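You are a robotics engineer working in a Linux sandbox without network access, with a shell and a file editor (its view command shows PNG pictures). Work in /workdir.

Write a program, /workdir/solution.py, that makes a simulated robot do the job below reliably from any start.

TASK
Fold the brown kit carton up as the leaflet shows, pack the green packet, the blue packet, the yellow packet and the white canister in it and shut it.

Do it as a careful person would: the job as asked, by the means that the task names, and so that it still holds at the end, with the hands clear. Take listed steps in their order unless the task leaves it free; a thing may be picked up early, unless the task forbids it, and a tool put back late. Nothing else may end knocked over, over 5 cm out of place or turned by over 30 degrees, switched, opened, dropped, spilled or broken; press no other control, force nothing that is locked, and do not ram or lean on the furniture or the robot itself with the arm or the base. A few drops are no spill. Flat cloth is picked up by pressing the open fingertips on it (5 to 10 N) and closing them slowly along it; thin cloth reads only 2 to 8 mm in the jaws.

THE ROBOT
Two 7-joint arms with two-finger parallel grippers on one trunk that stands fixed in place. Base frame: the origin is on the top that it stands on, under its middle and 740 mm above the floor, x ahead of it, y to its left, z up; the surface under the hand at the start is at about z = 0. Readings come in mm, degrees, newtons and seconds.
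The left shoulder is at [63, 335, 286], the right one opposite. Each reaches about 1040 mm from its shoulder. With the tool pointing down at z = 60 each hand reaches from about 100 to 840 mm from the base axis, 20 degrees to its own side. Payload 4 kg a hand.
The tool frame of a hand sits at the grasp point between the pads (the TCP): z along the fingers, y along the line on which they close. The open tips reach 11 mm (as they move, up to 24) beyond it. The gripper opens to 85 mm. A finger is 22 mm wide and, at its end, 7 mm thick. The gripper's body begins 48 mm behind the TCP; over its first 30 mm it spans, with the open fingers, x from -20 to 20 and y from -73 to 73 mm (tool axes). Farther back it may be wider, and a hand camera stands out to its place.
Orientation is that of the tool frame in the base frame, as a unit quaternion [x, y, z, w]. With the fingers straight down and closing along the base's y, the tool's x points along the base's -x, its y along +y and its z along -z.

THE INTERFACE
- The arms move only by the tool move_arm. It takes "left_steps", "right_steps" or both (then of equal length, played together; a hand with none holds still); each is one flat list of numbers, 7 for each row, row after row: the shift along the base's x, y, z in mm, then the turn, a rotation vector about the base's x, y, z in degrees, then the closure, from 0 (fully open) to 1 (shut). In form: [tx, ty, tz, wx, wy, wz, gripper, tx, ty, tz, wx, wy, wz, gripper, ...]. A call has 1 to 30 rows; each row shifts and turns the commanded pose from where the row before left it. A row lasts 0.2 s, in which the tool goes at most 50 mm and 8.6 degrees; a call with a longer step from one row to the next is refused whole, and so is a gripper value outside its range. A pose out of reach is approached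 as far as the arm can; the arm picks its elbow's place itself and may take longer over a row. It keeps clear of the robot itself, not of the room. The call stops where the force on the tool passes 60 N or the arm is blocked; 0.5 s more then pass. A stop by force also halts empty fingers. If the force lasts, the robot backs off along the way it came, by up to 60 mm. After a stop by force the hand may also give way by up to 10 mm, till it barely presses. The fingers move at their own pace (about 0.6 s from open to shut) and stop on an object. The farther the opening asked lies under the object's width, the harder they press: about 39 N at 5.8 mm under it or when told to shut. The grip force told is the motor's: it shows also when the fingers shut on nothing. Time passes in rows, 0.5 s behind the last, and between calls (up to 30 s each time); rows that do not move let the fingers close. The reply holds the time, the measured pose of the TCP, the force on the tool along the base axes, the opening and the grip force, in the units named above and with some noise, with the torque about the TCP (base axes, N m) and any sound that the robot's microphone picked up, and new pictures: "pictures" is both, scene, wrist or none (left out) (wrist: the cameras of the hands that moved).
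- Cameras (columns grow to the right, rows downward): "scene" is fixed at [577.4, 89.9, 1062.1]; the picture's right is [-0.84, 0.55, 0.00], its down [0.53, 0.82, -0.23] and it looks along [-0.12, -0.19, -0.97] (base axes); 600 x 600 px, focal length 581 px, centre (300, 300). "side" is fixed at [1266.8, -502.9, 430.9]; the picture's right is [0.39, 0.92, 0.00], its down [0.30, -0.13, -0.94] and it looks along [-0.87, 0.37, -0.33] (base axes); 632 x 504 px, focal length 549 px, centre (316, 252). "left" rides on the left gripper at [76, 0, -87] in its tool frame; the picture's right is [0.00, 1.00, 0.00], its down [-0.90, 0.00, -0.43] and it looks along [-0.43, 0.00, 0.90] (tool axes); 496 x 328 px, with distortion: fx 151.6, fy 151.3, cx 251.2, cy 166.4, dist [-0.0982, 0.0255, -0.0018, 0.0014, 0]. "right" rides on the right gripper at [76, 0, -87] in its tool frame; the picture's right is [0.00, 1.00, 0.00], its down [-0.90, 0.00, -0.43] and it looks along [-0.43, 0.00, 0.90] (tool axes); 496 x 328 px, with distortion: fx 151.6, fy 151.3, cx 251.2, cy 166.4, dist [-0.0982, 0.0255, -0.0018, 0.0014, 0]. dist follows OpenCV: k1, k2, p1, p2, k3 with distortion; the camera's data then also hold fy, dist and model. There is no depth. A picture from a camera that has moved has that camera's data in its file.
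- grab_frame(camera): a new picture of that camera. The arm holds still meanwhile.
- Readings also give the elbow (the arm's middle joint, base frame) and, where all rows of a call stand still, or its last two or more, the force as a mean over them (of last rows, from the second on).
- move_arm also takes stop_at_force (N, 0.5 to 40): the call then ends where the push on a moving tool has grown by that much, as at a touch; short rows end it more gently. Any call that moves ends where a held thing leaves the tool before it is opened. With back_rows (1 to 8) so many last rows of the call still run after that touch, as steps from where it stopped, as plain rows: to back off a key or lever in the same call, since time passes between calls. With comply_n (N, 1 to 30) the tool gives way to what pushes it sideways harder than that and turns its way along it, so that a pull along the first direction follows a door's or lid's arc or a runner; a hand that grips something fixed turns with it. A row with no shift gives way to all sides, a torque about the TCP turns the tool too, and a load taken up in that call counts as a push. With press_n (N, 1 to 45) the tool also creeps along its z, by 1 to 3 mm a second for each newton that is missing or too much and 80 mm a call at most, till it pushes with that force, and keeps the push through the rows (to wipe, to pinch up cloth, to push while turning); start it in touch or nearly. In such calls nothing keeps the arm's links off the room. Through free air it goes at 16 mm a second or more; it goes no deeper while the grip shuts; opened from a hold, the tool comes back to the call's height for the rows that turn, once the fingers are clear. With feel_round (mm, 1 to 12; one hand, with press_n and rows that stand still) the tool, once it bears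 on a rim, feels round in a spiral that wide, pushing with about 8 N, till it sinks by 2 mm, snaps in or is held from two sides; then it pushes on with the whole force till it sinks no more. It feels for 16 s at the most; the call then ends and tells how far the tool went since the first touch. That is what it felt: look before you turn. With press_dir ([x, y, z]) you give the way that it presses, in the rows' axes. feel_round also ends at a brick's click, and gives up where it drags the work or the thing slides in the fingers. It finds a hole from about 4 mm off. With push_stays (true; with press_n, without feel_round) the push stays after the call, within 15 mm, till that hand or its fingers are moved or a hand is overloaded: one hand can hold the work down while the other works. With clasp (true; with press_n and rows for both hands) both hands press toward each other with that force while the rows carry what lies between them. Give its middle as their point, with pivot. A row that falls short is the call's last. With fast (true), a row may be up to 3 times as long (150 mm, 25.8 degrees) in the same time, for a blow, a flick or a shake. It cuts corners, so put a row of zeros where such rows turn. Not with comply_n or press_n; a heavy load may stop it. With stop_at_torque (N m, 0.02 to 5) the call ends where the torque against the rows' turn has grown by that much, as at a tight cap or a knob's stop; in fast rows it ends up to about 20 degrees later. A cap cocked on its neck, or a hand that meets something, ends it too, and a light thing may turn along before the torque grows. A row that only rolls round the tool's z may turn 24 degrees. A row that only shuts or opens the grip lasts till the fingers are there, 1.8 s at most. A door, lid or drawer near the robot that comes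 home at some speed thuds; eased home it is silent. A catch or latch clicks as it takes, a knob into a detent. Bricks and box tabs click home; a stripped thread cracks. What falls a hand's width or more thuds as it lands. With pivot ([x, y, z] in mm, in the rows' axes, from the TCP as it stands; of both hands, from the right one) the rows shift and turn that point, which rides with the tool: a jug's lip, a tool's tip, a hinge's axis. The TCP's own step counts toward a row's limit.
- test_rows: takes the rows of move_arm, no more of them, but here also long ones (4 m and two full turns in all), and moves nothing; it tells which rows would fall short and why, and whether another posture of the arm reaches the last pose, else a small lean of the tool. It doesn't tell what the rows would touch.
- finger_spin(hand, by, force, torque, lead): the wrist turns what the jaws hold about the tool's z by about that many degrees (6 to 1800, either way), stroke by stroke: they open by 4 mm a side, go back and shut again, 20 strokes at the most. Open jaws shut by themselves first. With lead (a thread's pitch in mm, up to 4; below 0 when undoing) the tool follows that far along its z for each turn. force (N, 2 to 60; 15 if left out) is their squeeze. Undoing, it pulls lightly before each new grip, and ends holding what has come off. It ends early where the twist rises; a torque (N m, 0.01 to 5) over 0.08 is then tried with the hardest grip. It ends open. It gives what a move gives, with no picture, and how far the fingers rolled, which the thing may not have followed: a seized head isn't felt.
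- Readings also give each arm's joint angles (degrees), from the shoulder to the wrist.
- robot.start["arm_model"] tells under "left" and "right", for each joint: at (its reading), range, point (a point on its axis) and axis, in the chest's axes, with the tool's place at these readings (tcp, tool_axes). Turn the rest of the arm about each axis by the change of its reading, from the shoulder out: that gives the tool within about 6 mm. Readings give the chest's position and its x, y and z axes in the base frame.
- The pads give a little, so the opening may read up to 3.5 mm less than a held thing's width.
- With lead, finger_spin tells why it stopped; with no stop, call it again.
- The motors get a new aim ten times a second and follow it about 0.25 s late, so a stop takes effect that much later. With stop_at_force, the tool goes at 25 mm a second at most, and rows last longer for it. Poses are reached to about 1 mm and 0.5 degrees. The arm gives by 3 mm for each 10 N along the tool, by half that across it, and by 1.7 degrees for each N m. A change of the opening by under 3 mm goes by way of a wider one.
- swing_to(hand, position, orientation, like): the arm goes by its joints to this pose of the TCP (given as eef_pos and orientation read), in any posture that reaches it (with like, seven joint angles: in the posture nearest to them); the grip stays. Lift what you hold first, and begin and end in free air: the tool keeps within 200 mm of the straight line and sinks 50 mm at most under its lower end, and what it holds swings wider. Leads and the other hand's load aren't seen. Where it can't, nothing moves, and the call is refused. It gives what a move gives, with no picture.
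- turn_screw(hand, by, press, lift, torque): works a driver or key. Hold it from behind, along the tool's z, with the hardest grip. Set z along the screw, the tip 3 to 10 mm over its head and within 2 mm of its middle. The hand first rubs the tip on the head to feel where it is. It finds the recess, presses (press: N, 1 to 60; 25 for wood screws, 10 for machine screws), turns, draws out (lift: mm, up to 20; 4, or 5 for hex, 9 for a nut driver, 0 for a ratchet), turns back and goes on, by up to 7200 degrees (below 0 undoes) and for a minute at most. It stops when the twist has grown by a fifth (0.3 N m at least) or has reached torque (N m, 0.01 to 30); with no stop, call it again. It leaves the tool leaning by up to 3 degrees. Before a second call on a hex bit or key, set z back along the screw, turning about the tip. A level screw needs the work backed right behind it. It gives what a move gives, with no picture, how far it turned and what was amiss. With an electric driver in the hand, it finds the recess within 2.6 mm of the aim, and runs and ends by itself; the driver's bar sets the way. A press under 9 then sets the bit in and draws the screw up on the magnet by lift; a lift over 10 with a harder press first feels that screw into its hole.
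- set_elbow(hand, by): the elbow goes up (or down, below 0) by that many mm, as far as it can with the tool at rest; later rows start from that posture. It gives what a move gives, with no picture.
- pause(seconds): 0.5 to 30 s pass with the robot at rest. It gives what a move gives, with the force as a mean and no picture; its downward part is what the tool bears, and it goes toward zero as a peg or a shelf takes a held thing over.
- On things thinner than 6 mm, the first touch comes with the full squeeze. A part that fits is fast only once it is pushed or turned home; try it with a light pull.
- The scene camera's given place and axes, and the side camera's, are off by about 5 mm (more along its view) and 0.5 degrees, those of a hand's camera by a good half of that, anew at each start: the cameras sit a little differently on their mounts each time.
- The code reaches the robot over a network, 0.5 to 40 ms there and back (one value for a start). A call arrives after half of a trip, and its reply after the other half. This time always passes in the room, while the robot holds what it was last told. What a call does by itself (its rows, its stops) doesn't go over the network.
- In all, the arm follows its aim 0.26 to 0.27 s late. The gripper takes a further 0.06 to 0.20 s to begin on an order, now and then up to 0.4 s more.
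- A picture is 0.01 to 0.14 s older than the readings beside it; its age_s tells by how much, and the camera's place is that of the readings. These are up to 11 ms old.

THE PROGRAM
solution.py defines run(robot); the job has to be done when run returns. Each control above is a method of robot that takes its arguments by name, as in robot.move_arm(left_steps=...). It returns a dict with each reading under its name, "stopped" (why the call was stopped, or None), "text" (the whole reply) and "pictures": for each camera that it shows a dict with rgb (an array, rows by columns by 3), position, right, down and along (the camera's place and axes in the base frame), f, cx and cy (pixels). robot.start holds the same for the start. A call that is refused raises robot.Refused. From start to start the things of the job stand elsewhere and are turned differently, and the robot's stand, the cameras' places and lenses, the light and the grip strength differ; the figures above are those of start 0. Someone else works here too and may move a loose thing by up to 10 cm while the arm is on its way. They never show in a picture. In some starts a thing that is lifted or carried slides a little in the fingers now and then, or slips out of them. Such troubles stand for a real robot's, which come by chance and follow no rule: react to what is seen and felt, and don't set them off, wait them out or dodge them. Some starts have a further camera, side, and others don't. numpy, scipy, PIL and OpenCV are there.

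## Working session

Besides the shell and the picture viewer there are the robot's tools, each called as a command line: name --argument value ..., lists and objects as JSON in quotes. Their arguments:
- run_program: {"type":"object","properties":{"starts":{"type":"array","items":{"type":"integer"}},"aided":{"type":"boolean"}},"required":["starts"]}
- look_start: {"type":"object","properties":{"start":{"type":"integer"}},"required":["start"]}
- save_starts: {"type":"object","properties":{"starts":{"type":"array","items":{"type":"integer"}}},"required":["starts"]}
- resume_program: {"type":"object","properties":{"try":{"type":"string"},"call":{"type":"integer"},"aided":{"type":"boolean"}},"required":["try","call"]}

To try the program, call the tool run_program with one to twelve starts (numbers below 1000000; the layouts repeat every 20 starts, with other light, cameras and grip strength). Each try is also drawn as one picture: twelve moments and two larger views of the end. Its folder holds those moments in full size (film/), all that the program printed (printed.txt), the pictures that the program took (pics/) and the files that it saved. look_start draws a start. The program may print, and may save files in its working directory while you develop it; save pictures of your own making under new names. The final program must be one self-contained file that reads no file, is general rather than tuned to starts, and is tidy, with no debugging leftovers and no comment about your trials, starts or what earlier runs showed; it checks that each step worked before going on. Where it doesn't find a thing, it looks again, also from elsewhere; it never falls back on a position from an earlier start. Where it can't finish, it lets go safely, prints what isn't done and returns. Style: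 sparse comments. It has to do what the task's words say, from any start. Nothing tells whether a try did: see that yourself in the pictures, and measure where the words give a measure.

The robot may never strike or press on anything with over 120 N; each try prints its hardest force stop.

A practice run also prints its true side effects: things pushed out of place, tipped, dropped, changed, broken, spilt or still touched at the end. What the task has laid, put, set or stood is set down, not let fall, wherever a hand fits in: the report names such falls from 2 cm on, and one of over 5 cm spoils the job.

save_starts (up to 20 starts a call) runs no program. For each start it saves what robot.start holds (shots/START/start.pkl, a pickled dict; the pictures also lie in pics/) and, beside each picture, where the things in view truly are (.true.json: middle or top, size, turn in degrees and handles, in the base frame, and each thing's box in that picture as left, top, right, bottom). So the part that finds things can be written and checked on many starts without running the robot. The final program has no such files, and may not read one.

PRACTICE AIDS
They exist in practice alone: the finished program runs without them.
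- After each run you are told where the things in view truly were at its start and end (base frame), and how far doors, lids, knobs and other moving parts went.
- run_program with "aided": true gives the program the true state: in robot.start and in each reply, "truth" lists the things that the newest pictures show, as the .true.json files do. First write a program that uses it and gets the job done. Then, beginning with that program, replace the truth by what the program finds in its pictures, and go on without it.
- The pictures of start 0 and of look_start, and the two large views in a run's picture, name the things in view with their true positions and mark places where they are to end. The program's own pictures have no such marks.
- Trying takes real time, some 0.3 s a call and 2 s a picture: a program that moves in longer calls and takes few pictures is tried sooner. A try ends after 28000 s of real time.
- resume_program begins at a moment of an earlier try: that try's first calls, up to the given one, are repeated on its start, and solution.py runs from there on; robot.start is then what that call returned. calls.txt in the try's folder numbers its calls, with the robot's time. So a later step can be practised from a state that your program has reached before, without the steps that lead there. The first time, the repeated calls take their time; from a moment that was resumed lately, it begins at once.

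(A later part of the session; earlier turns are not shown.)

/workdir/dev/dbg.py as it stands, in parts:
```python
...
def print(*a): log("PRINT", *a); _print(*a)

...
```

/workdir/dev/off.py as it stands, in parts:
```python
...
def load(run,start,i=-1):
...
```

View /workdir/tmp/v.png

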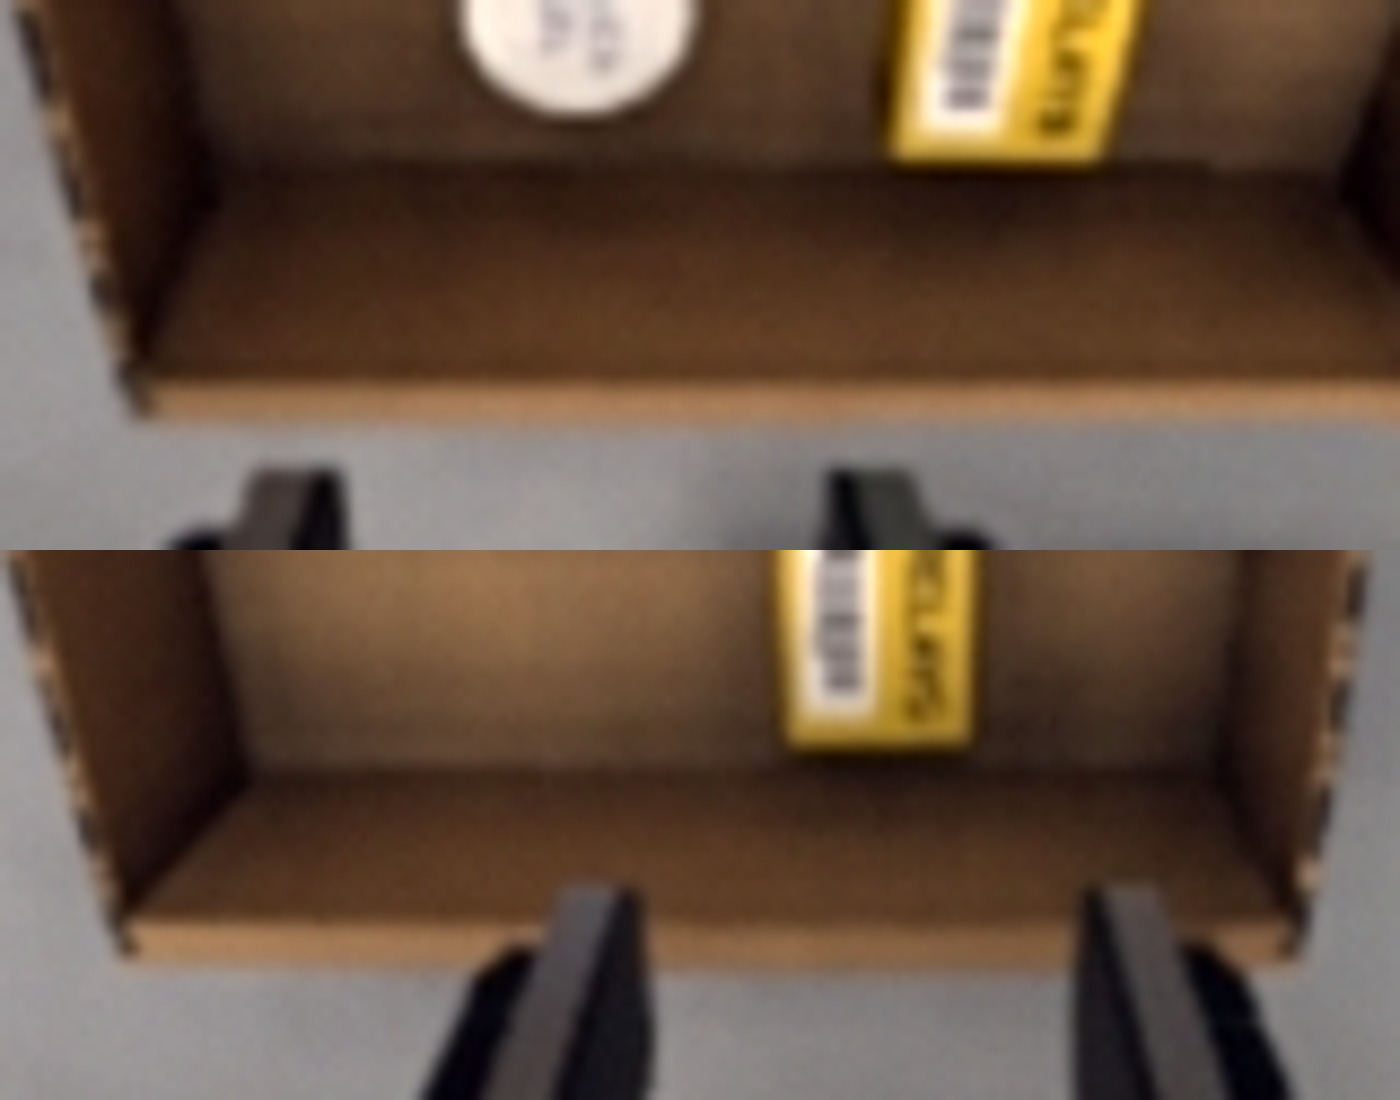

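```bash
cd /workdir; cat runs/060_start416/pics/604_right.json | cut -c1-600; echo; for d in runs/060_start4*; do echo "== $d"; grep -B7 -A3 "PRINT Setback" $d/log.txt | grep -v "oF" | cut -c1-170; done | head -230
```

```text
{"position": [354.6, -100.6, 198.7], "right": [0.8754, -0.4834, 0.004], "down": [-0.37, -0.665, 0.6487], "along": [-0.3111, -0.5694, -0.761], "f": 151.6, "cx": 251.2, "cy": 166.4, "fy": 151.3, "dist": [-0.0982, 0.0255, -0.0018, 0.0014, 0], "model": "radial", "age_s": 0.017}

== runs/060_start403
== runs/060_start404
  ! 81 move_arm ["stopped in row 2 (left hand): the force on the tool changed by as much as was asked; the commanded pose now lies on the row's line, as far along as the 
  probe [380. 330.] True
  carry white canister [272.1  42.    0. ] [350. 300.   0.]
  89 214s look a0.99 [ 237. -230.  329.] err [ 0.3 -1.   0.1]
    things g:1/1 b:1/2 y:1/-0 w:1/-0
      do shut 92 right 29.3
  ! 93 move_arm ['stopped in row 16 (right hand): the held thing left the tool; the commanded pose is now the measured one']
PRINT Setback: the white canister slipped out
  station [410.   60.  329.1] {'s-': 16, 's+': 27, 'fr': 25, 'in': 23, 'e++': 27, 'e-+': 27, 'e+-': 28, 'e--': 28}
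  carry white canister [273.   41.3   0. ] [350. 300.   0.]
  104 249s look a0.99 [ 237. -230.  329.] err [ 0.  -0.9  0.1]
== runs/060_start408
== runs/060_start409
  266 544s look a0.97 [481. -12. 324.] err [ 1.   0.3 -0. ] e-+=93/88
  278 575s look a1.00 [481. -13. 324.] err [ 0.9  0.4 -0.2] to=14/3 in=-9/-2 e++=77/86 e-+=90/88 e+-=90/89
    things g:1/2 b:1/-0 y:1/4 w:1/0
  291 600s look a1.00 [480. -13. 324.] err [ 0.5  0.  -0.2] to=8/3 in=-5/-2 e--=93/88
PRINT Setback: the crease keeps only 0 degrees
  295 610s look a0.96 [481. -13. 324.] err [ 1.1  0.6 -0.2]
      do 296 l [-15.7   6.8   6.1] F [-9.  3. 31.] w0.1 q3 -26>-12 q6 27
  300 618s look a0.99 [481. -14. 324.] err [ 0.2  0.  -0.2] in=-3/-2
== runs/060_start411
  probe [ 544.4 -166. ] True
  ! 44 move_arm ["stopped in row 2 (right hand): the force on the tool changed by as much as was asked; the commanded pose now lies on the row's line, as far along as the
  probe [535.4 -26.3] True
  carry white canister [ 337.4 -180.1    0. ] [ 250. -250.    0.]
  54 146s look a0.98 [222.   7. 184.] err [ 1.1 -0.2 -0.3]
    things y:2/3 w:1/-0
      do shut 57 left 0.0
PRINT Setback: the jaws did not get the white canister alone
  station [ 480.  -100.   183.7] {'e++': 24, 's-': 26, 'e--': 27, 'fr': 26, 's+': 28, 'in': 26, 'e-+': 26, 'e+-': 28}
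  carry white canister [ 337.3 -180.     0. ] [ 250. -250.    0.]
  69 178s look a0.98 [222.   7. 184.] err [ 1.1 -0.6 -0.3]
--
  294 613s look a0.92 [474. -89. 185.] err [1.5 0.6 0.2]
  307 643s look a0.96 [472. -89. 185.] err [ 1.2 -0.2  0.4] to=22/6 in=-16/-2 e++=90/89 e-+=94/88 e+-=88/88
    things g:2/-1 b:2/-1 y:2/4 w:1/-0
  319 667s look a0.97 [472. -89. 185.] err [1.4 0.2 0.3] e-+=90/88
PRINT Setback: the crease keeps only -1 degrees
  322 681s look a0.97 [473. -90. 185.] err [0.5 0.6 0.4] fr=-4/1 to=25/6 e+-=90/88
      do 323 r [-17.   -5.    6.3] F [ 7.  5. 32.] w0.0 q3 2>3 q6 62
  329 692s look a0.93 [474. -88. 185.] err [ 0.4 -0.8  0.3] to=22/6
== runs/060_start412
STEP 14 call 419 t=855 real=922 packing the blue packet blue packet
  422 855s look a0.99 [ 346. -182. -119.] err [ 0.1 -1.1 -0.1] fl=49/46 e-+=95/88
    things b:1/-0 y:2/0 w:1/0
  carry blue packet [ 620.7 -289.8   43.9] [ 335.3 -141.2 -119.1]
  427 862s look a0.98 [ 346. -183. -119.] err [ 1.5 -0.3 -0.1] e--=94/88
    things b:1/-0 y:2/0 w:1/0
      do shut 430 right 0.2
PRINT Setback: the jaws did not get the blue packet alone
  435 875s look a0.99 [ 346. -182. -119.] err [ 0.2 -1.2 -0.1]
    things b:1/0 y:2/0 w:1/0
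  carry blue packet [ 659.  -373.6   54.1] [ 335.  -141.3 -119.1]
  440 883s look a0.98 [ 345. -183. -119.] err [ 1.6 -0.9 -0.1] fl=51/46
    things b:1/2 y:2/0 w:1/0
      do shut 443 right 38.4
  ! 444 move_arm ['stopped in row 11 (right hand): the held thing left the tool; the commanded pose is now the measured one']
PRINT Setback: the blue packet slipped out
  450 900s look a0.98 [ 346. -182. -119.] err [ 0.4 -1.  -0. ] fl=49/46
    things b:0/0 y:2/4 w:1/0
  carry blue packet [ 640.1 -358.1   56. ] [ 335.1 -141.6 -119. ]
== runs/060_start413
STEP 16 call 555 t=1051 real=1167 packing the white canister white canister
  559 1051s look a0.97 [ 307. -266. -118.] err [ 0.1 -0.3 -0.3]
    things w:0/0
  carry white canister [ 41.4 124.3   0. ] [200. 100.   0.]
  566 1068s look a0.97 [ 308. -267. -118.] err [ 0.2  0.7 -0.2] e-+=97/88
    things w:1/0
      do shut 569 right 0.0
PRINT Setback: the jaws did not get the white canister alone
  576 1087s look a0.97 [ 307. -266. -118.] err [ 0.1 -0.5 -0.3]
    things w:0/0
  carry white canister [86.8 87.2  0. ] [ 268.2 -275.9 -118.3]
== runs/060_start414
== runs/060_start415
  ! 55 move_arm ["stopped in row 3 (right hand): the force on the tool changed by as much as was asked; the commanded pose now lies on the row's line, as far along as the
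  62 153s look a0.96 [239. -58.  24.] err [0.2 0.2 0.1]
    things g:1/0 b:1/1 y:2/-1 w:1/0
  carry blue packet [ 482.1 -187.5   -7.7] [ 400.  -350.    -7.7]
  68 160s look a0.97 [239. -58.  24.] err [-0.4  0.2  0.1]
    things g:1/0 b:0/1 y:2/-1 w:1/0
  ! 70 move_arm ["stopped in row 2 (right hand): the force on the tool changed by as much as was asked; the commanded pose now lies on the row's line, as far along as the
PRINT Setback: a finger came down on something beside the blue packet
  station [410.  -60.   24.1] {'e--': 24, 's+': 19, 'fr': 26, 'in': 21, 's-': 26, 'e++': 28, 'e-+': 28, 'e+-': 26}
  carry blue packet [ 480.8 -187.4   -8. ] [ 400. -350.   -8.]
  77 175s look a0.97 [239. -58.  24.] err [-0.3  0.3  0.1]
== runs/060_start416
  probe [438.6  95.4] True
  ! 44 move_arm ["stopped in row 2 (left hand): the force on the tool changed by as much as was asked; the commanded pose now lies on the row's line, as far along as the 
  probe [482.1  31.4] True
  carry yellow packet [205.7 108.3 -11.4] [200.  175.  -11.4]
  54 143s look a0.98 [302. -81.   9.] err [-1. -0. -0.]
    things g:0/-2 b:0/-0 y:2/-2 w:3/-0
      do shut 57 right 0.1
PRINT Setback: the jaws did not get the yellow packet alone
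  station [410.  20.   9.] {'e-+': 13, 'in': 17, 'e--': 24, 's+': 24, 'fr': 20, 's-': 26, 'e++': 28, 'e+-': 26}
  carry yellow packet [205.  108.2 -12. ] [200. 175. -12.]
  67 169s look a0.99 [302. -81.   9.] err [-1.  -0.2 -0. ]
== runs/060_start417
      do shut 311 right 0.2
  ! 313 move_arm ["stopped in row 2 (right hand): the force on the tool changed by as much as was asked; the commanded pose now lies on the row's line, as far along as th
  probe [ 330. -605.] True
  carry blue packet [ 297.5 -513.8  -88. ] [ 300. -575.  -88.]
  320 683s look a0.98 [ 401. -277.    3.] err [-1.6  0.  -0.4]
    things g:2/0 b:1/1 y:4/1 w:2/-0
      do shut 323 right 0.0
PRINT Setback: the jaws did not get the blue packet alone
  station [ 270. -300. -120.] {'w+': 27, 'ba': 19, 'w-': 27, 'li': 26, 'fl': 21, 'pa': 29}
  carry blue packet [ 297.9 -513.3  -88. ] [ 300. -575.  -88.]
  330 707s look a0.99 [ 402. -277.    3.] err [-1.5 -0.2 -0.4]
== runs/060_start419
  ! 287 move_arm ["stopped in row 2 (right hand): the force on the tool changed by as much as was asked; the commanded pose now lies on the row's line, as far along as th
  probe [526.8 -16.5] True
  carry blue packet [ 428.6 -265.1   14.5] [ 500.  -325.    14.5]
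  295 612s look a0.98 [406.  26.   8.] err [ 0.7 -0.6  0.2]
    things g:0/0 b:1/2 y:0/-4 w:1/-0
      do shut 298 right 38.0
  ! 299 move_arm ['stopped in row 7 (right hand): the held thing left the tool; the commanded pose is now the measured one']
PRINT Setback: the blue packet slipped out
  station [ 340. -180. -120.] {'ba': 26, 'li': 26, 'w+': 27, 'w-': 23, 'fl': 27, 'pa': 29}
  carry blue packet [ 428.6 -265.3   15.6] [ 500.  -325.    15.6]
  307 649s look a0.98 [406.  25.   8.] err [ 0.6 -0.8  0.2]
```

```bash
cd /workdir; for s in 409 411; do echo == $s; awk '/^STEP 7/{f=1} /^STEP 8/{f=0} f' runs/060_start$s/log.txt | cut -c1-150; done; awk '/^STEP 7/{f=1} /^STEP 8/{f=0} f' runs/060_start403/log.txt | cut -c1-150
```

```text
== 409
STEP 7 call 247 t=516 real=553 raising the front wall
  251 526s look a0.98 [480. -12. 324.] err [ 1.5  0.1 -0. ] e++=81/86 e+-=87/89
      do 252 l [-14.1   0.    6.1] F [-11.   2.  34.] w0.1 q3 -49>-30 q6 22
      do shut 255 right 0.2
  258 536s look a0.97 [481. -12. 324.] err [ 1.1  0.2 -0. ]
  engage left right Press F [-7.  8. 33.]
      do 259 r [196.9  -0.8  41.8] F [-1.  1.  0.] w0.2 q3 -1>-1 q6 60 oF [-10.   1.  33.]
      do 260 r [184.7   0.2  -0.1] F [ 5.  1. -0.] w0.2 q3 -1>-1 q6 53 oF [-8.  3. 32.]
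      do 261 r [184.7   0.    0.5] F [10.  2. -0.] w0.2 q3 -1>-0 q6 53 oF [-9.  1. 34.]
      do 262 r [167.7  -0.   51.4] F [ 6. -1.  4.] w0.2 q3 -1>-0 q6 58 oF [-9.  2. 32.]
      do 263 r [194.7   0.8  49.6] F [-0.  1.  2.] w0.2 q3 -1>-0 q6 61 oF [-9.  2. 33.]
  266 544s look a0.97 [481. -12. 324.] err [ 1.   0.3 -0. ] e-+=93/88
      do 268 r [44.6  0.9 56.5] F [0. 0. 0.] w0.2 q3 -1>10 q6 70 oF [-7.  2. 32.]
      do 270 r [127.8   0.4 116.3] F [ 0.  1. -1.] w0.2 q3 -1>9 q6 89 oF [-7.  0. 32.]
  278 575s look a1.00 [481. -13. 324.] err [ 0.9  0.4 -0.2] to=14/3 in=-9/-2 e++=77/86 e-+=90/88 e+-=90/89
    things g:1/2 b:1/-0 y:1/4 w:1/0
  291 600s look a1.00 [480. -13. 324.] err [ 0.5  0.  -0.2] to=8/3 in=-5/-2 e--=93/88
PRINT Setback: the crease keeps only 0 degrees
  295 610s look a0.96 [481. -13. 324.] err [ 1.1  0.6 -0.2]
      do 296 l [-15.7   6.8   6.1] F [-9.  3. 31.] w0.1 q3 -26>-12 q6 27
  300 618s look a0.99 [481. -14. 324.] err [ 0.2  0.  -0.2] in=-3/-2
  engage left right Press F [-4.  6. 31.]
      do 301 r [194.7  -1.6  39.5] F [ 0. -0. -1.] w0.2 q3 0>0 q6 59 oF [-8.  1. 31.]
      do 302 r [184.8   0.1  -0. ] F [ 5.  0. -0.] w0.2 q3 0>-0 q6 54 oF [-6.  2. 31.]
      do 303 r [184.8   0.1  -0.1] F [9. 0. 1.] w0.2 q3 0>-1 q6 53 oF [-7.  2. 30.]
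      do 304 r [184.7   0.    0.5] F [11.  0.  0.] w0.2 q3 0>-1 q6 53 oF [-8.  1. 31.]
      do 305 r [164.4  -0.3  51.9] F [5. 1. 1.] w0.2 q3 0>-1 q6 58 oF [-8.  2. 31.]
      do 306 r [195.4  -0.6  49.3] F [-0. -1.  1.] w0.2 q3 0>-0 q6 61 oF [-8.  2. 30.]
  309 628s look a1.00 [481. -14. 324.] err [ 0.3 -0.2 -0.2] in=1/-0
      do 311 r [47.7  1.2 62.1] F [ 2. -2.  8.] w0.2 q3 0>11 q6 70 oF [-7.  1. 30.]
      do 313 r [128.2   1.2 114.5] F [-1. -1.  0.] w0.2 q3 0>10 q6 89 oF [-6.  1. 30.]
  321 656s look a0.99 [480. -14. 324.] err [-0.7 -0.9 -0.4] fr=50/50 to=30/30 e--=96/88
    things g:1/2 b:1/-0 y:1/-1 w:1/0
== 411
STEP 7 call 274 t=583 real=662 raising the front wall
  277 590s look a0.94 [470. -90. 185.] err [0.4 0.3 0.1]
      do 278 r [-17.1  -5.6   6.2] F [ 7.  5. 30.] w0.0 q3 1>1 q6 62
      do shut 281 left 0.0
  285 602s look a0.92 [471. -91. 185.] err [0.3 0.6 0.2] e++=85/89
  engage right left Press F [-6. -4. 31.]
      do 286 l [195.7   1.3  40.1] F [2. 0. 0.] w0.0 q3 1>1 q6 43 oF [ 6.  4. 31.]
      do 287 l [184.3   1.1  -0.2] F [ 5. -0.  3.] w0.0 q3 1>0 q6 38 oF [ 6.  4. 29.]
      do 288 l [183.2   1.3  -0.3] F [ 8. -1.  3.] w0.0 q3 1>0 q6 38 oF [ 5.  3. 29.]
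      do 289 l [182.5   1.3  -0.1] F [10. -2.  4.] w0.0 q3 1>-0 q6 39 oF [ 4.  4. 27.]
      do 290 l [164.9   0.5  50.5] F [ 6. -1.  1.] w0.0 q3 1>0 q6 46 oF [ 2.  3. 28.]
      do 291 l [195.3   1.5  50.5] F [ 1.  0. -0.] w0.0 q3 1>0 q6 44 oF [ 1.  2. 28.]
  294 613s look a0.92 [474. -89. 185.] err [1.5 0.6 0.2]
      do 296 l [45.3  0.3 56.2] F [ 0. -0.  0.] w0.0 q3 1>21 q6 33 oF [-0.  1. 27.]
      do 298 l [125.7  -1.  115.4] F [ 0. -1. -1.] w0.0 q3 1>26 q6 41 oF [-1.  1. 26.]
  307 643s look a0.96 [472. -89. 185.] err [ 1.2 -0.2  0.4] to=22/6 in=-16/-2 e++=90/89 e-+=94/88 e+-=88/88
    things g:2/-1 b:2/-1 y:2/4 w:1/-0
  319 667s look a0.97 [472. -89. 185.] err [1.4 0.2 0.3] e-+=90/88
PRINT Setback: the crease keeps only -1 degrees
  322 681s look a0.97 [473. -90. 185.] err [0.5 0.6 0.4] fr=-4/1 to=25/6 e+-=90/88
      do 323 r [-17.   -5.    6.3] F [ 7.  5. 32.] w0.0 q3 2>3 q6 62
  329 692s look a0.93 [474. -88. 185.] err [ 0.4 -0.8  0.3] to=22/6
  engage right left Press F [-7. -5. 31.]
      do 330 l [195.    1.8  38.2] F [1. 0. 0.] w0.0 q3 0>1 q6 43 oF [ 7.  3. 32.]
      do 331 l [184.3   0.   -0.3] F [ 6. -2.  6.] w0.0 q3 0>0 q6 38 oF [ 6.  5. 31.]
      do 332 l [183.4   0.1  -0.3] F [ 9. -0.  5.] w0.0 q3 0>0 q6 38 oF [ 7.  3. 31.]
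      do 333 l [182.9   0.1  -0.3] F [10. -2.  6.] w0.0 q3 0>-0 q6 38 oF [ 4.  3. 30.]
      do 334 l [163.   -0.6  49.9] F [ 3. -0. -0.] w0.0 q3 0>1 q6 46 oF [ 3.  3. 29.]
      do 335 l [193.5  -0.4  50.6] F [-0. -1. -0.] w0.0 q3 0>0 q6 44 oF [ 3.  2. 30.]
  338 703s look a0.92 [476. -87. 185.] err [ 0.3 -0.7  0.4] fr=-0/2 in=-10/-0
      do 340 l [45.5 -0.  61.4] F [ 4. -2.  9.] w0.0 q3 0>21 q6 34 oF [ 3.  1. 29.]
      do 342 l [126.   -1.4 115.6] F [-0. -0.  0.] w0.0 q3 0>27 q6 40 oF [ 2.  2. 29.]
  351 737s look a0.93 [476. -87. 186.] err [ 0.2 -0.5 -0.5] fr=52/50 to=33/33 in=-2/1 e++=92/90 e-+=93/88
    things g:2/-1 b:2/-0 y:2/4 w:1/-0
STEP 7 call 317 t=705 real=695 raising the front wall
  321 713s look a0.96 [414.  32. 325.] err [-0.6  2.4  0.5] s+=86/84 e-+=91/88 s-=85/86
      do 322 l [-16.2   7.2   6.1] F [-8.  4. 36.] w0.3 q3 -25>-6 q6 21
      do shut 325 right 0.1
  328 724s look a0.93 [414.  31. 324.] err [0.1 1.  0.4]
  engage left right Press F [-4.  6. 36.]
      do 329 r [193.9  -0.5  39.8] F [-0. -0.  0.] w0.1 q3 -1>-1 q6 53 oF [-6.  2. 37.]
      do 330 r [185.8  -0.9   1.4] F [ 5. -0.  0.] w0.1 q3 -1>-1 q6 47 oF [-6.  3. 36.]
      do 331 r [185.8  -0.9   1.1] F [10. -0. -0.] w0.1 q3 -1>-1 q6 47 oF [-7.  3. 36.]
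      do 332 r [162.1  -0.8  49.8] F [-1. -0. -0.] w0.1 q3 -1>-1 q6 52 oF [-7.  2. 36.]
      do 333 r [193.5  -1.   50.3] F [ 0. -0. -0.] w0.1 q3 -1>-1 q6 54 oF [-7.  3. 36.]
      do 334 r [190.1   0.2  -5. ] F [-0. -0.  0.] w0.1 q3 -1>-1 q6 48 oF [-6.  2. 36.]
      do 335 r [185.9  -0.1  -4.5] F [6. 0. 0.] w0.1 q3 -1>-2 q6 47 oF [-6.  3. 36.]
      do 336 r [185.8  -0.2  -3.3] F [10.  1. -1.] w0.1 q3 -1>-2 q6 46 oF [-6.  2. 36.]
      do 337 r [166.7  -0.1  51.7] F [ 6. -1.  1.] w0.1 q3 -1>-2 q6 52 oF [-6.  2. 36.]
      do 338 r [194.6  -1.5  49.8] F [-0.  0.  0.] w0.1 q3 -1>-2 q6 54 oF [-6.  3. 36.]
  341 741s look a0.89 [413.  31. 325.] err [-0.4  0.9  0.6] fr=3/3
      do 343 r [48.1 -0.7 62. ] F [ 4. -1.  6.] w0.1 q3 -1>11 q6 62 oF [-6.  2. 36.]
      do 345 r [125.6  -0.6 114.9] F [-0. -0. -0.] w0.1 q3 -1>11 q6 78 oF [-6.  2. 35.]
  353 771s look a0.97 [412.  31. 324.] err [-0.4  1.1  0.3] fr=50/50 to=25/30 in=9/1 s+=83/83 s-=88/85 e+-=83/89
    things g:1/2 b:1/-2 y:2/-2 w:2/0
```

```bash
cd /workdir; ls tmp/*leaf* 2>/dev/null; ls tmp | wc -l; ls -t tmp/*.png | head -40 | tr '\n' ' '; cat dev/mk.py
```

```text
tmp/leaf.pkl
34
tmp/v.png tmp/m.png import sys,glob,base64,os
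o=dict(a.split('=') for a in sys.argv[1:] if '=' in a)
src=''.join(open(f).read() for f in sorted(glob.glob('/workdir/src/p*.py')))
if 'final' not in sys.argv:
    src+=open('/workdir/dev/dbg.py').read()+f"\nLAST={o.get('last')}\nRETRY={o.get('retry',1)}\nNOSIDE={o.get('noside',0)}\nRESUME=None\n"
    if 'res' in o:
        b=[open(glob.glob(f'/workdir/runs/{int(r.split("_")[0]):03d}_start'+(r.split("_")+["*"])[1])[0]+'/state.pkl','rb').read() for r in o['res'].split(',')]
        src+="_R=%r\n"%[base64.b64encode(x) for x in b]
        src+='''_run=run
def run(robot):
    global RESUME, RESUME_START
    pick=min(_R,key=lambda b:min(abs(k["t"]-robot.start["time_s"]) for k in pickle.loads(base64.b64decode(b))["hist"]))
    RESUME=pickle.loads(base64.b64decode(pick)); RESUME_START=pickle.loads(base64.b64decode(pick))["start"]
    _run(robot)
'''
    if 'x' in o: src+=open(f"/workdir/dev/{o['x']}.py").read()
open('/workdir/solution.py','w').write(src); compile(src,'s','exec'); print(src.count('\n'),'lines')
```

```bash
cd /workdir; python3 - <<'E'
import pickle,glob,json,numpy as np,cv2
from PIL import Image
best=[]
for d in sorted(glob.glob('shots/*')):
    for f in glob.glob(d+'/pics/*.true.json'):
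        j=json.load(open(f))
        for t in (j if isinstance(j,list) else j.get('things',j.get('truth',[]))):
            if 'leaflet' in t['name']:
                b=t.get('box')
                if b: best.append(((b[2]-b[0])*(b[3]-b[1]),f,b))
best.sort(reverse=True)
for b in best[:12]: print(b)
E
```

```text
(579840, 'shots/5/pics/000_right.true.json', [-518, -339, 237, 429])
(526604, 'shots/16/pics/000_right.true.json', [-518, -339, 261, 337])
(525851, 'shots/8/pics/000_right.true.json', [-518, -339, 243, 352])
(494909, 'shots/0/pics/000_right.true.json', [-518, -339, 233, 320])
(477000, 'shots/1/pics/000_right.true.json', [-518, -339, 232, 297])
(446598, 'shots/2/pics/000_right.true.json', [-518, -339, 256, 238])
(430082, 'shots/6/pics/000_right.true.json', [-518, -339, 200, 260])
(423062, 'shots/15/pics/000_right.true.json', [-518, -339, 264, 202])
(419198, 'shots/19/pics/000_right.true.json', [-518, -339, 183, 259])
(372220, 'shots/13/pics/000_right.true.json', [-518, -339, 222, 164])
(319225, 'shots/16/pics/000_left.true.json', [-518, -339, 47, 226])
(297279, 'shots/15/pics/000_left.true.json', [-518, -339, 85, 154])
```

```bash
cd /workdir; python3 - <<'E'
import pickle,glob,json,numpy as np,cv2
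from PIL import Image
best=[]
for f in glob.glob('shots/*/pics/*_s*.true.json'):
    j=json.load(open(f))
    for t in (j if isinstance(j,list) else j.get('things',j.get('truth',[]))):
        if 'leaflet' in t['name']:
            b=t.get('box')
            if b and min(b)>=0 and max(b)<600: best.append(((b[2]-b[0])*(b[3]-b[1]),f,b))
best.sort(reverse=True)
im=Image.new('RGB',(1600,1200))
for i,(a,f,b) in enumerate(best[:4]):
    print(f,b)
    im.paste(Image.open(f.replace('.true.json','.png')).crop(b).resize((800,600),Image.LANCZOS),((i%2)*800,(i//2)*600))
im.save('tmp/v.png')
E
```

```text
shots/1/pics/000_side.true.json [0, 150, 218, 478]
shots/15/pics/000_side.true.json [0, 154, 224, 457]
shots/14/pics/000_side.true.json [0, 154, 230, 446]
shots/14/pics/000_scene.true.json [0, 127, 263, 379]
```

View /workdir/tmp/v.png

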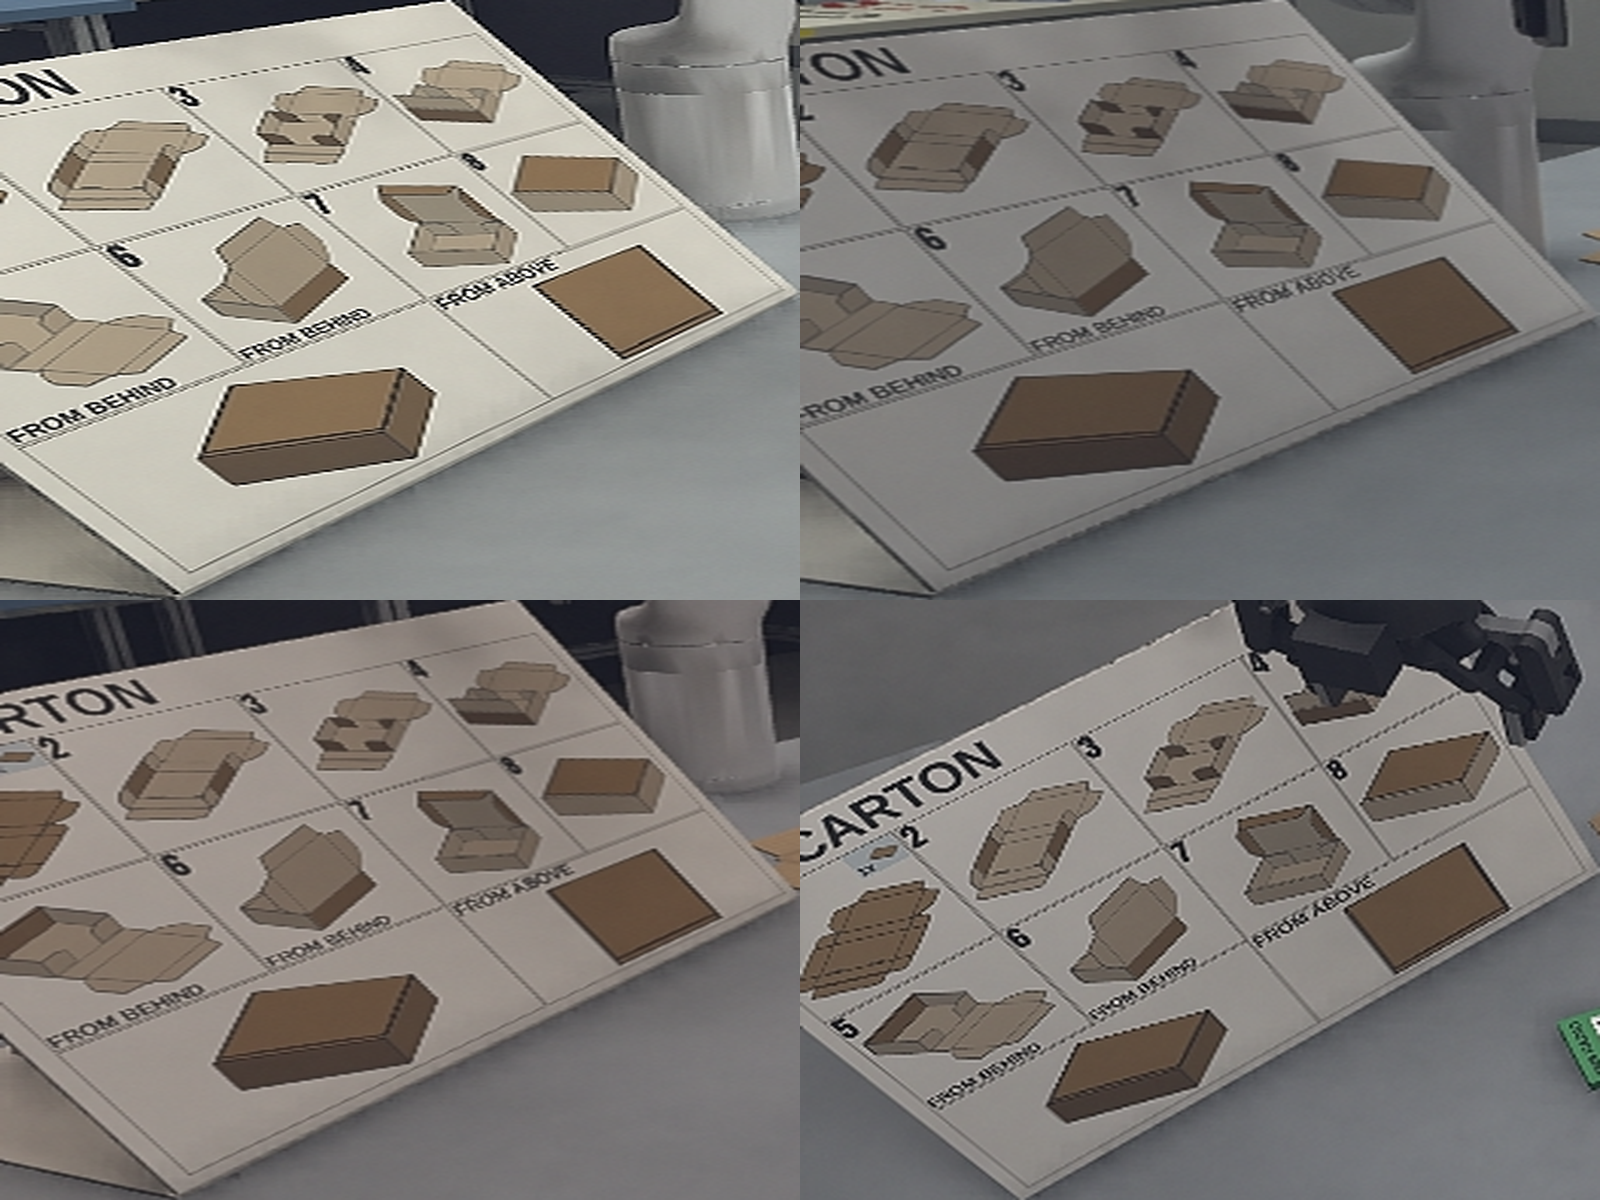

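```bash
cd /workdir; cp -r src tmp/src_060; awk 'length>120{print FILENAME":"FNR": "$0}' src/*.py; grep -n "#" src/*.py | grep -v -- "-----"; python3 dev/mk.py final; python3 - <<'E'
import ast,re,collections
s=open('/workdir/solution.py').read(); t=ast.parse(s)
names=set()
for n in ast.walk(t):
    if isinstance(n,(ast.FunctionDef,ast.ClassDef)): names.add(n.name)
    if isinstance(n,ast.Name) and isinstance(n.ctx,ast.Store): names.add(n.id)
    if isinstance(n,ast.Attribute) and isinstance(n.ctx,ast.Store): names.add(n.attr)
    if isinstance(n,ast.arg): names.add(n.arg)
loads=collections.Counter()
for n in ast.walk(t):
    if isinstance(n,ast.Name) and isinstance(n.ctx,ast.Load): loads[n.id]+=1
    if isinstance(n,ast.Attribute) and isinstance(n.ctx,ast.Load): loads[n.attr]+=1
print([n for n in names if not loads[n]])
for f in ast.walk(t):
    if isinstance(f,ast.FunctionDef):
        st={n.id for n in ast.walk(f) if isinstance(n,ast.Name) and isinstance(n.ctx,ast.Store)}|{a.arg for a in f.args.args}
        ld={n.id for n in ast.walk(f) if isinstance(n,ast.Name) and isinstance(n.ctx,ast.Load)}
        u=st-ld-{'_','self'}
        if u: print(f.name,u)
E
```

```text
src/p2_arm.py:175:                 routes += zip(out[i] + cost + home[j], np.max([out_cut[i], cut, home_cut[j]], 0), zip(stops[i], stops[j]))
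src/p3_see.py:125:         order = sorted(enumerate(slabs.values(), 1), key=lambda s: (s[1][..., 2].max() > 8, -norm(s[1].mean((0, 1)) - eye)))
src/p3_see.py:149:         for (i, j), z, weight in zip(np.round(points @ turn(Z, yaw).T / cell).astype(int)[:, :2] + rim, points[:, 2], weights):
src/p3_see.py:238:     start = np.concatenate([carton.place, [carton.bends[name] for name in loose], np.zeros(2 * len(views) + 6 * len(cameras))])
src/p3_see.py:251:         return np.nan_to_num(np.concatenate([((view.project(panel_points(model, panel, points)) + by) * normal).sum(1) - seen
src/p3_see.py:252:                                              for view, by, (panel, points, normal, seen, _) in zip(views, shifts, edges)]))
src/p3_see.py:347:             found.append(((fit - 0.68) * steep ** 2 * np.sqrt(cv2.contourArea(blob.astype(np.float32))), *spot[:2], yaw))
src/p4_paths.py:101:         self.keys = [self.at(245, 190, 45), path[1], path[2], path[-8], path[-1], self.at(0, 35, 7), self.at(20, HOVER, 7)]
src/p4_paths.py:110:             T, _ = self.behind(radius, wall + lid, np.interp(wall + lid, (45, 90), (45, 25)), CREASE_Z + WALL * sin(wall))
src/p4_paths.py:160:             (65, 11.5, -2), (66, 12.5, 2), (67.5, 13.5, 6), (68.5, 14, 10), (68.5, 14, 5), (68.5, 13.5, 0), (68, 13, -2))]
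src/p5_move.py:33:         return pose(Rotation.from_quat(self.reading[hand + "_orientation"]).as_matrix(), self.reading[hand + "_eef_pos"])
src/p5_move.py:80:                     steps += np.r_[np.concatenate(difference(self.aims[hand].T, target.T)), 1 - target.gap / 85].tolist()
src/p5_move.py:164:         """How far each point lies beyond the known part: more near a spot where the table was missed, infinite behind it."""
src/p6_job.py:27:         yield [vec(*(a + t * (b - a) - pivot * turn(Z, start[2] + t * spin) @ X)[:2], start[2] + t * spin) for t in shares]
src/p6_job.py:197:             return fit_carton(views, model, [name for name, bend in model.bends.items() if bend and name not in self.set])
src/p6_job.py:422:                 fingers = vec(*itertools.product((-11, 0, 11), (-gap / 2 - 7, -gap / 2, gap / 2, gap / 2 + 7), (0, -45)))
src/p6_job.py:423:                 room = min([outside(shape, vec(*place[:2], 0) + fingers @ axes.T).min() for shape in shapes], default=50)
src/p6_job.py:438:         near = np.min([outside(shape, line) for shape in self.standing_card()] + [np.full(11, np.inf)], 0) < 45 + way[-1] / 10
src/p6_job.py:444:         lines = [(target, self.carry_line(start, target, berth)) for target in targets for berth in (175, 135)[:1 + packing]]
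src/p6_job.py:449:                 aloft = [aim(point, turn(Z, t * swing) @ grip.axes) for t, point in zip(np.linspace(0, 1, len(line)), line)]
src/p6_job.py:586:             self.do(hand, [tool.at(r + d, z) for d, z in ((10, 12), (10, 3), (9, low), (6, low), (0, low), (-bite, low))])
src/p1_geo.py:177:# The leaflet is a slanted board on a stand; it faces its frame's -y.
src/p4_paths.py:158:        # Rocking the jaws lifts the tabs over the base, and then draws them down into their slots.
src/p4_paths.py:265:# A stage has its steps, the spots that need the table under them, the spots where fingers come down beside
src/p4_paths.py:266:# the card, and which of the gaps in Job.clearances must be open.
src/p6_job.py:582:                # Beyond the table's edge the card droops, and the fingers can go lower.
1922 lines
['board', '_', 'BOARD', 'run']
move {'steps'}
```

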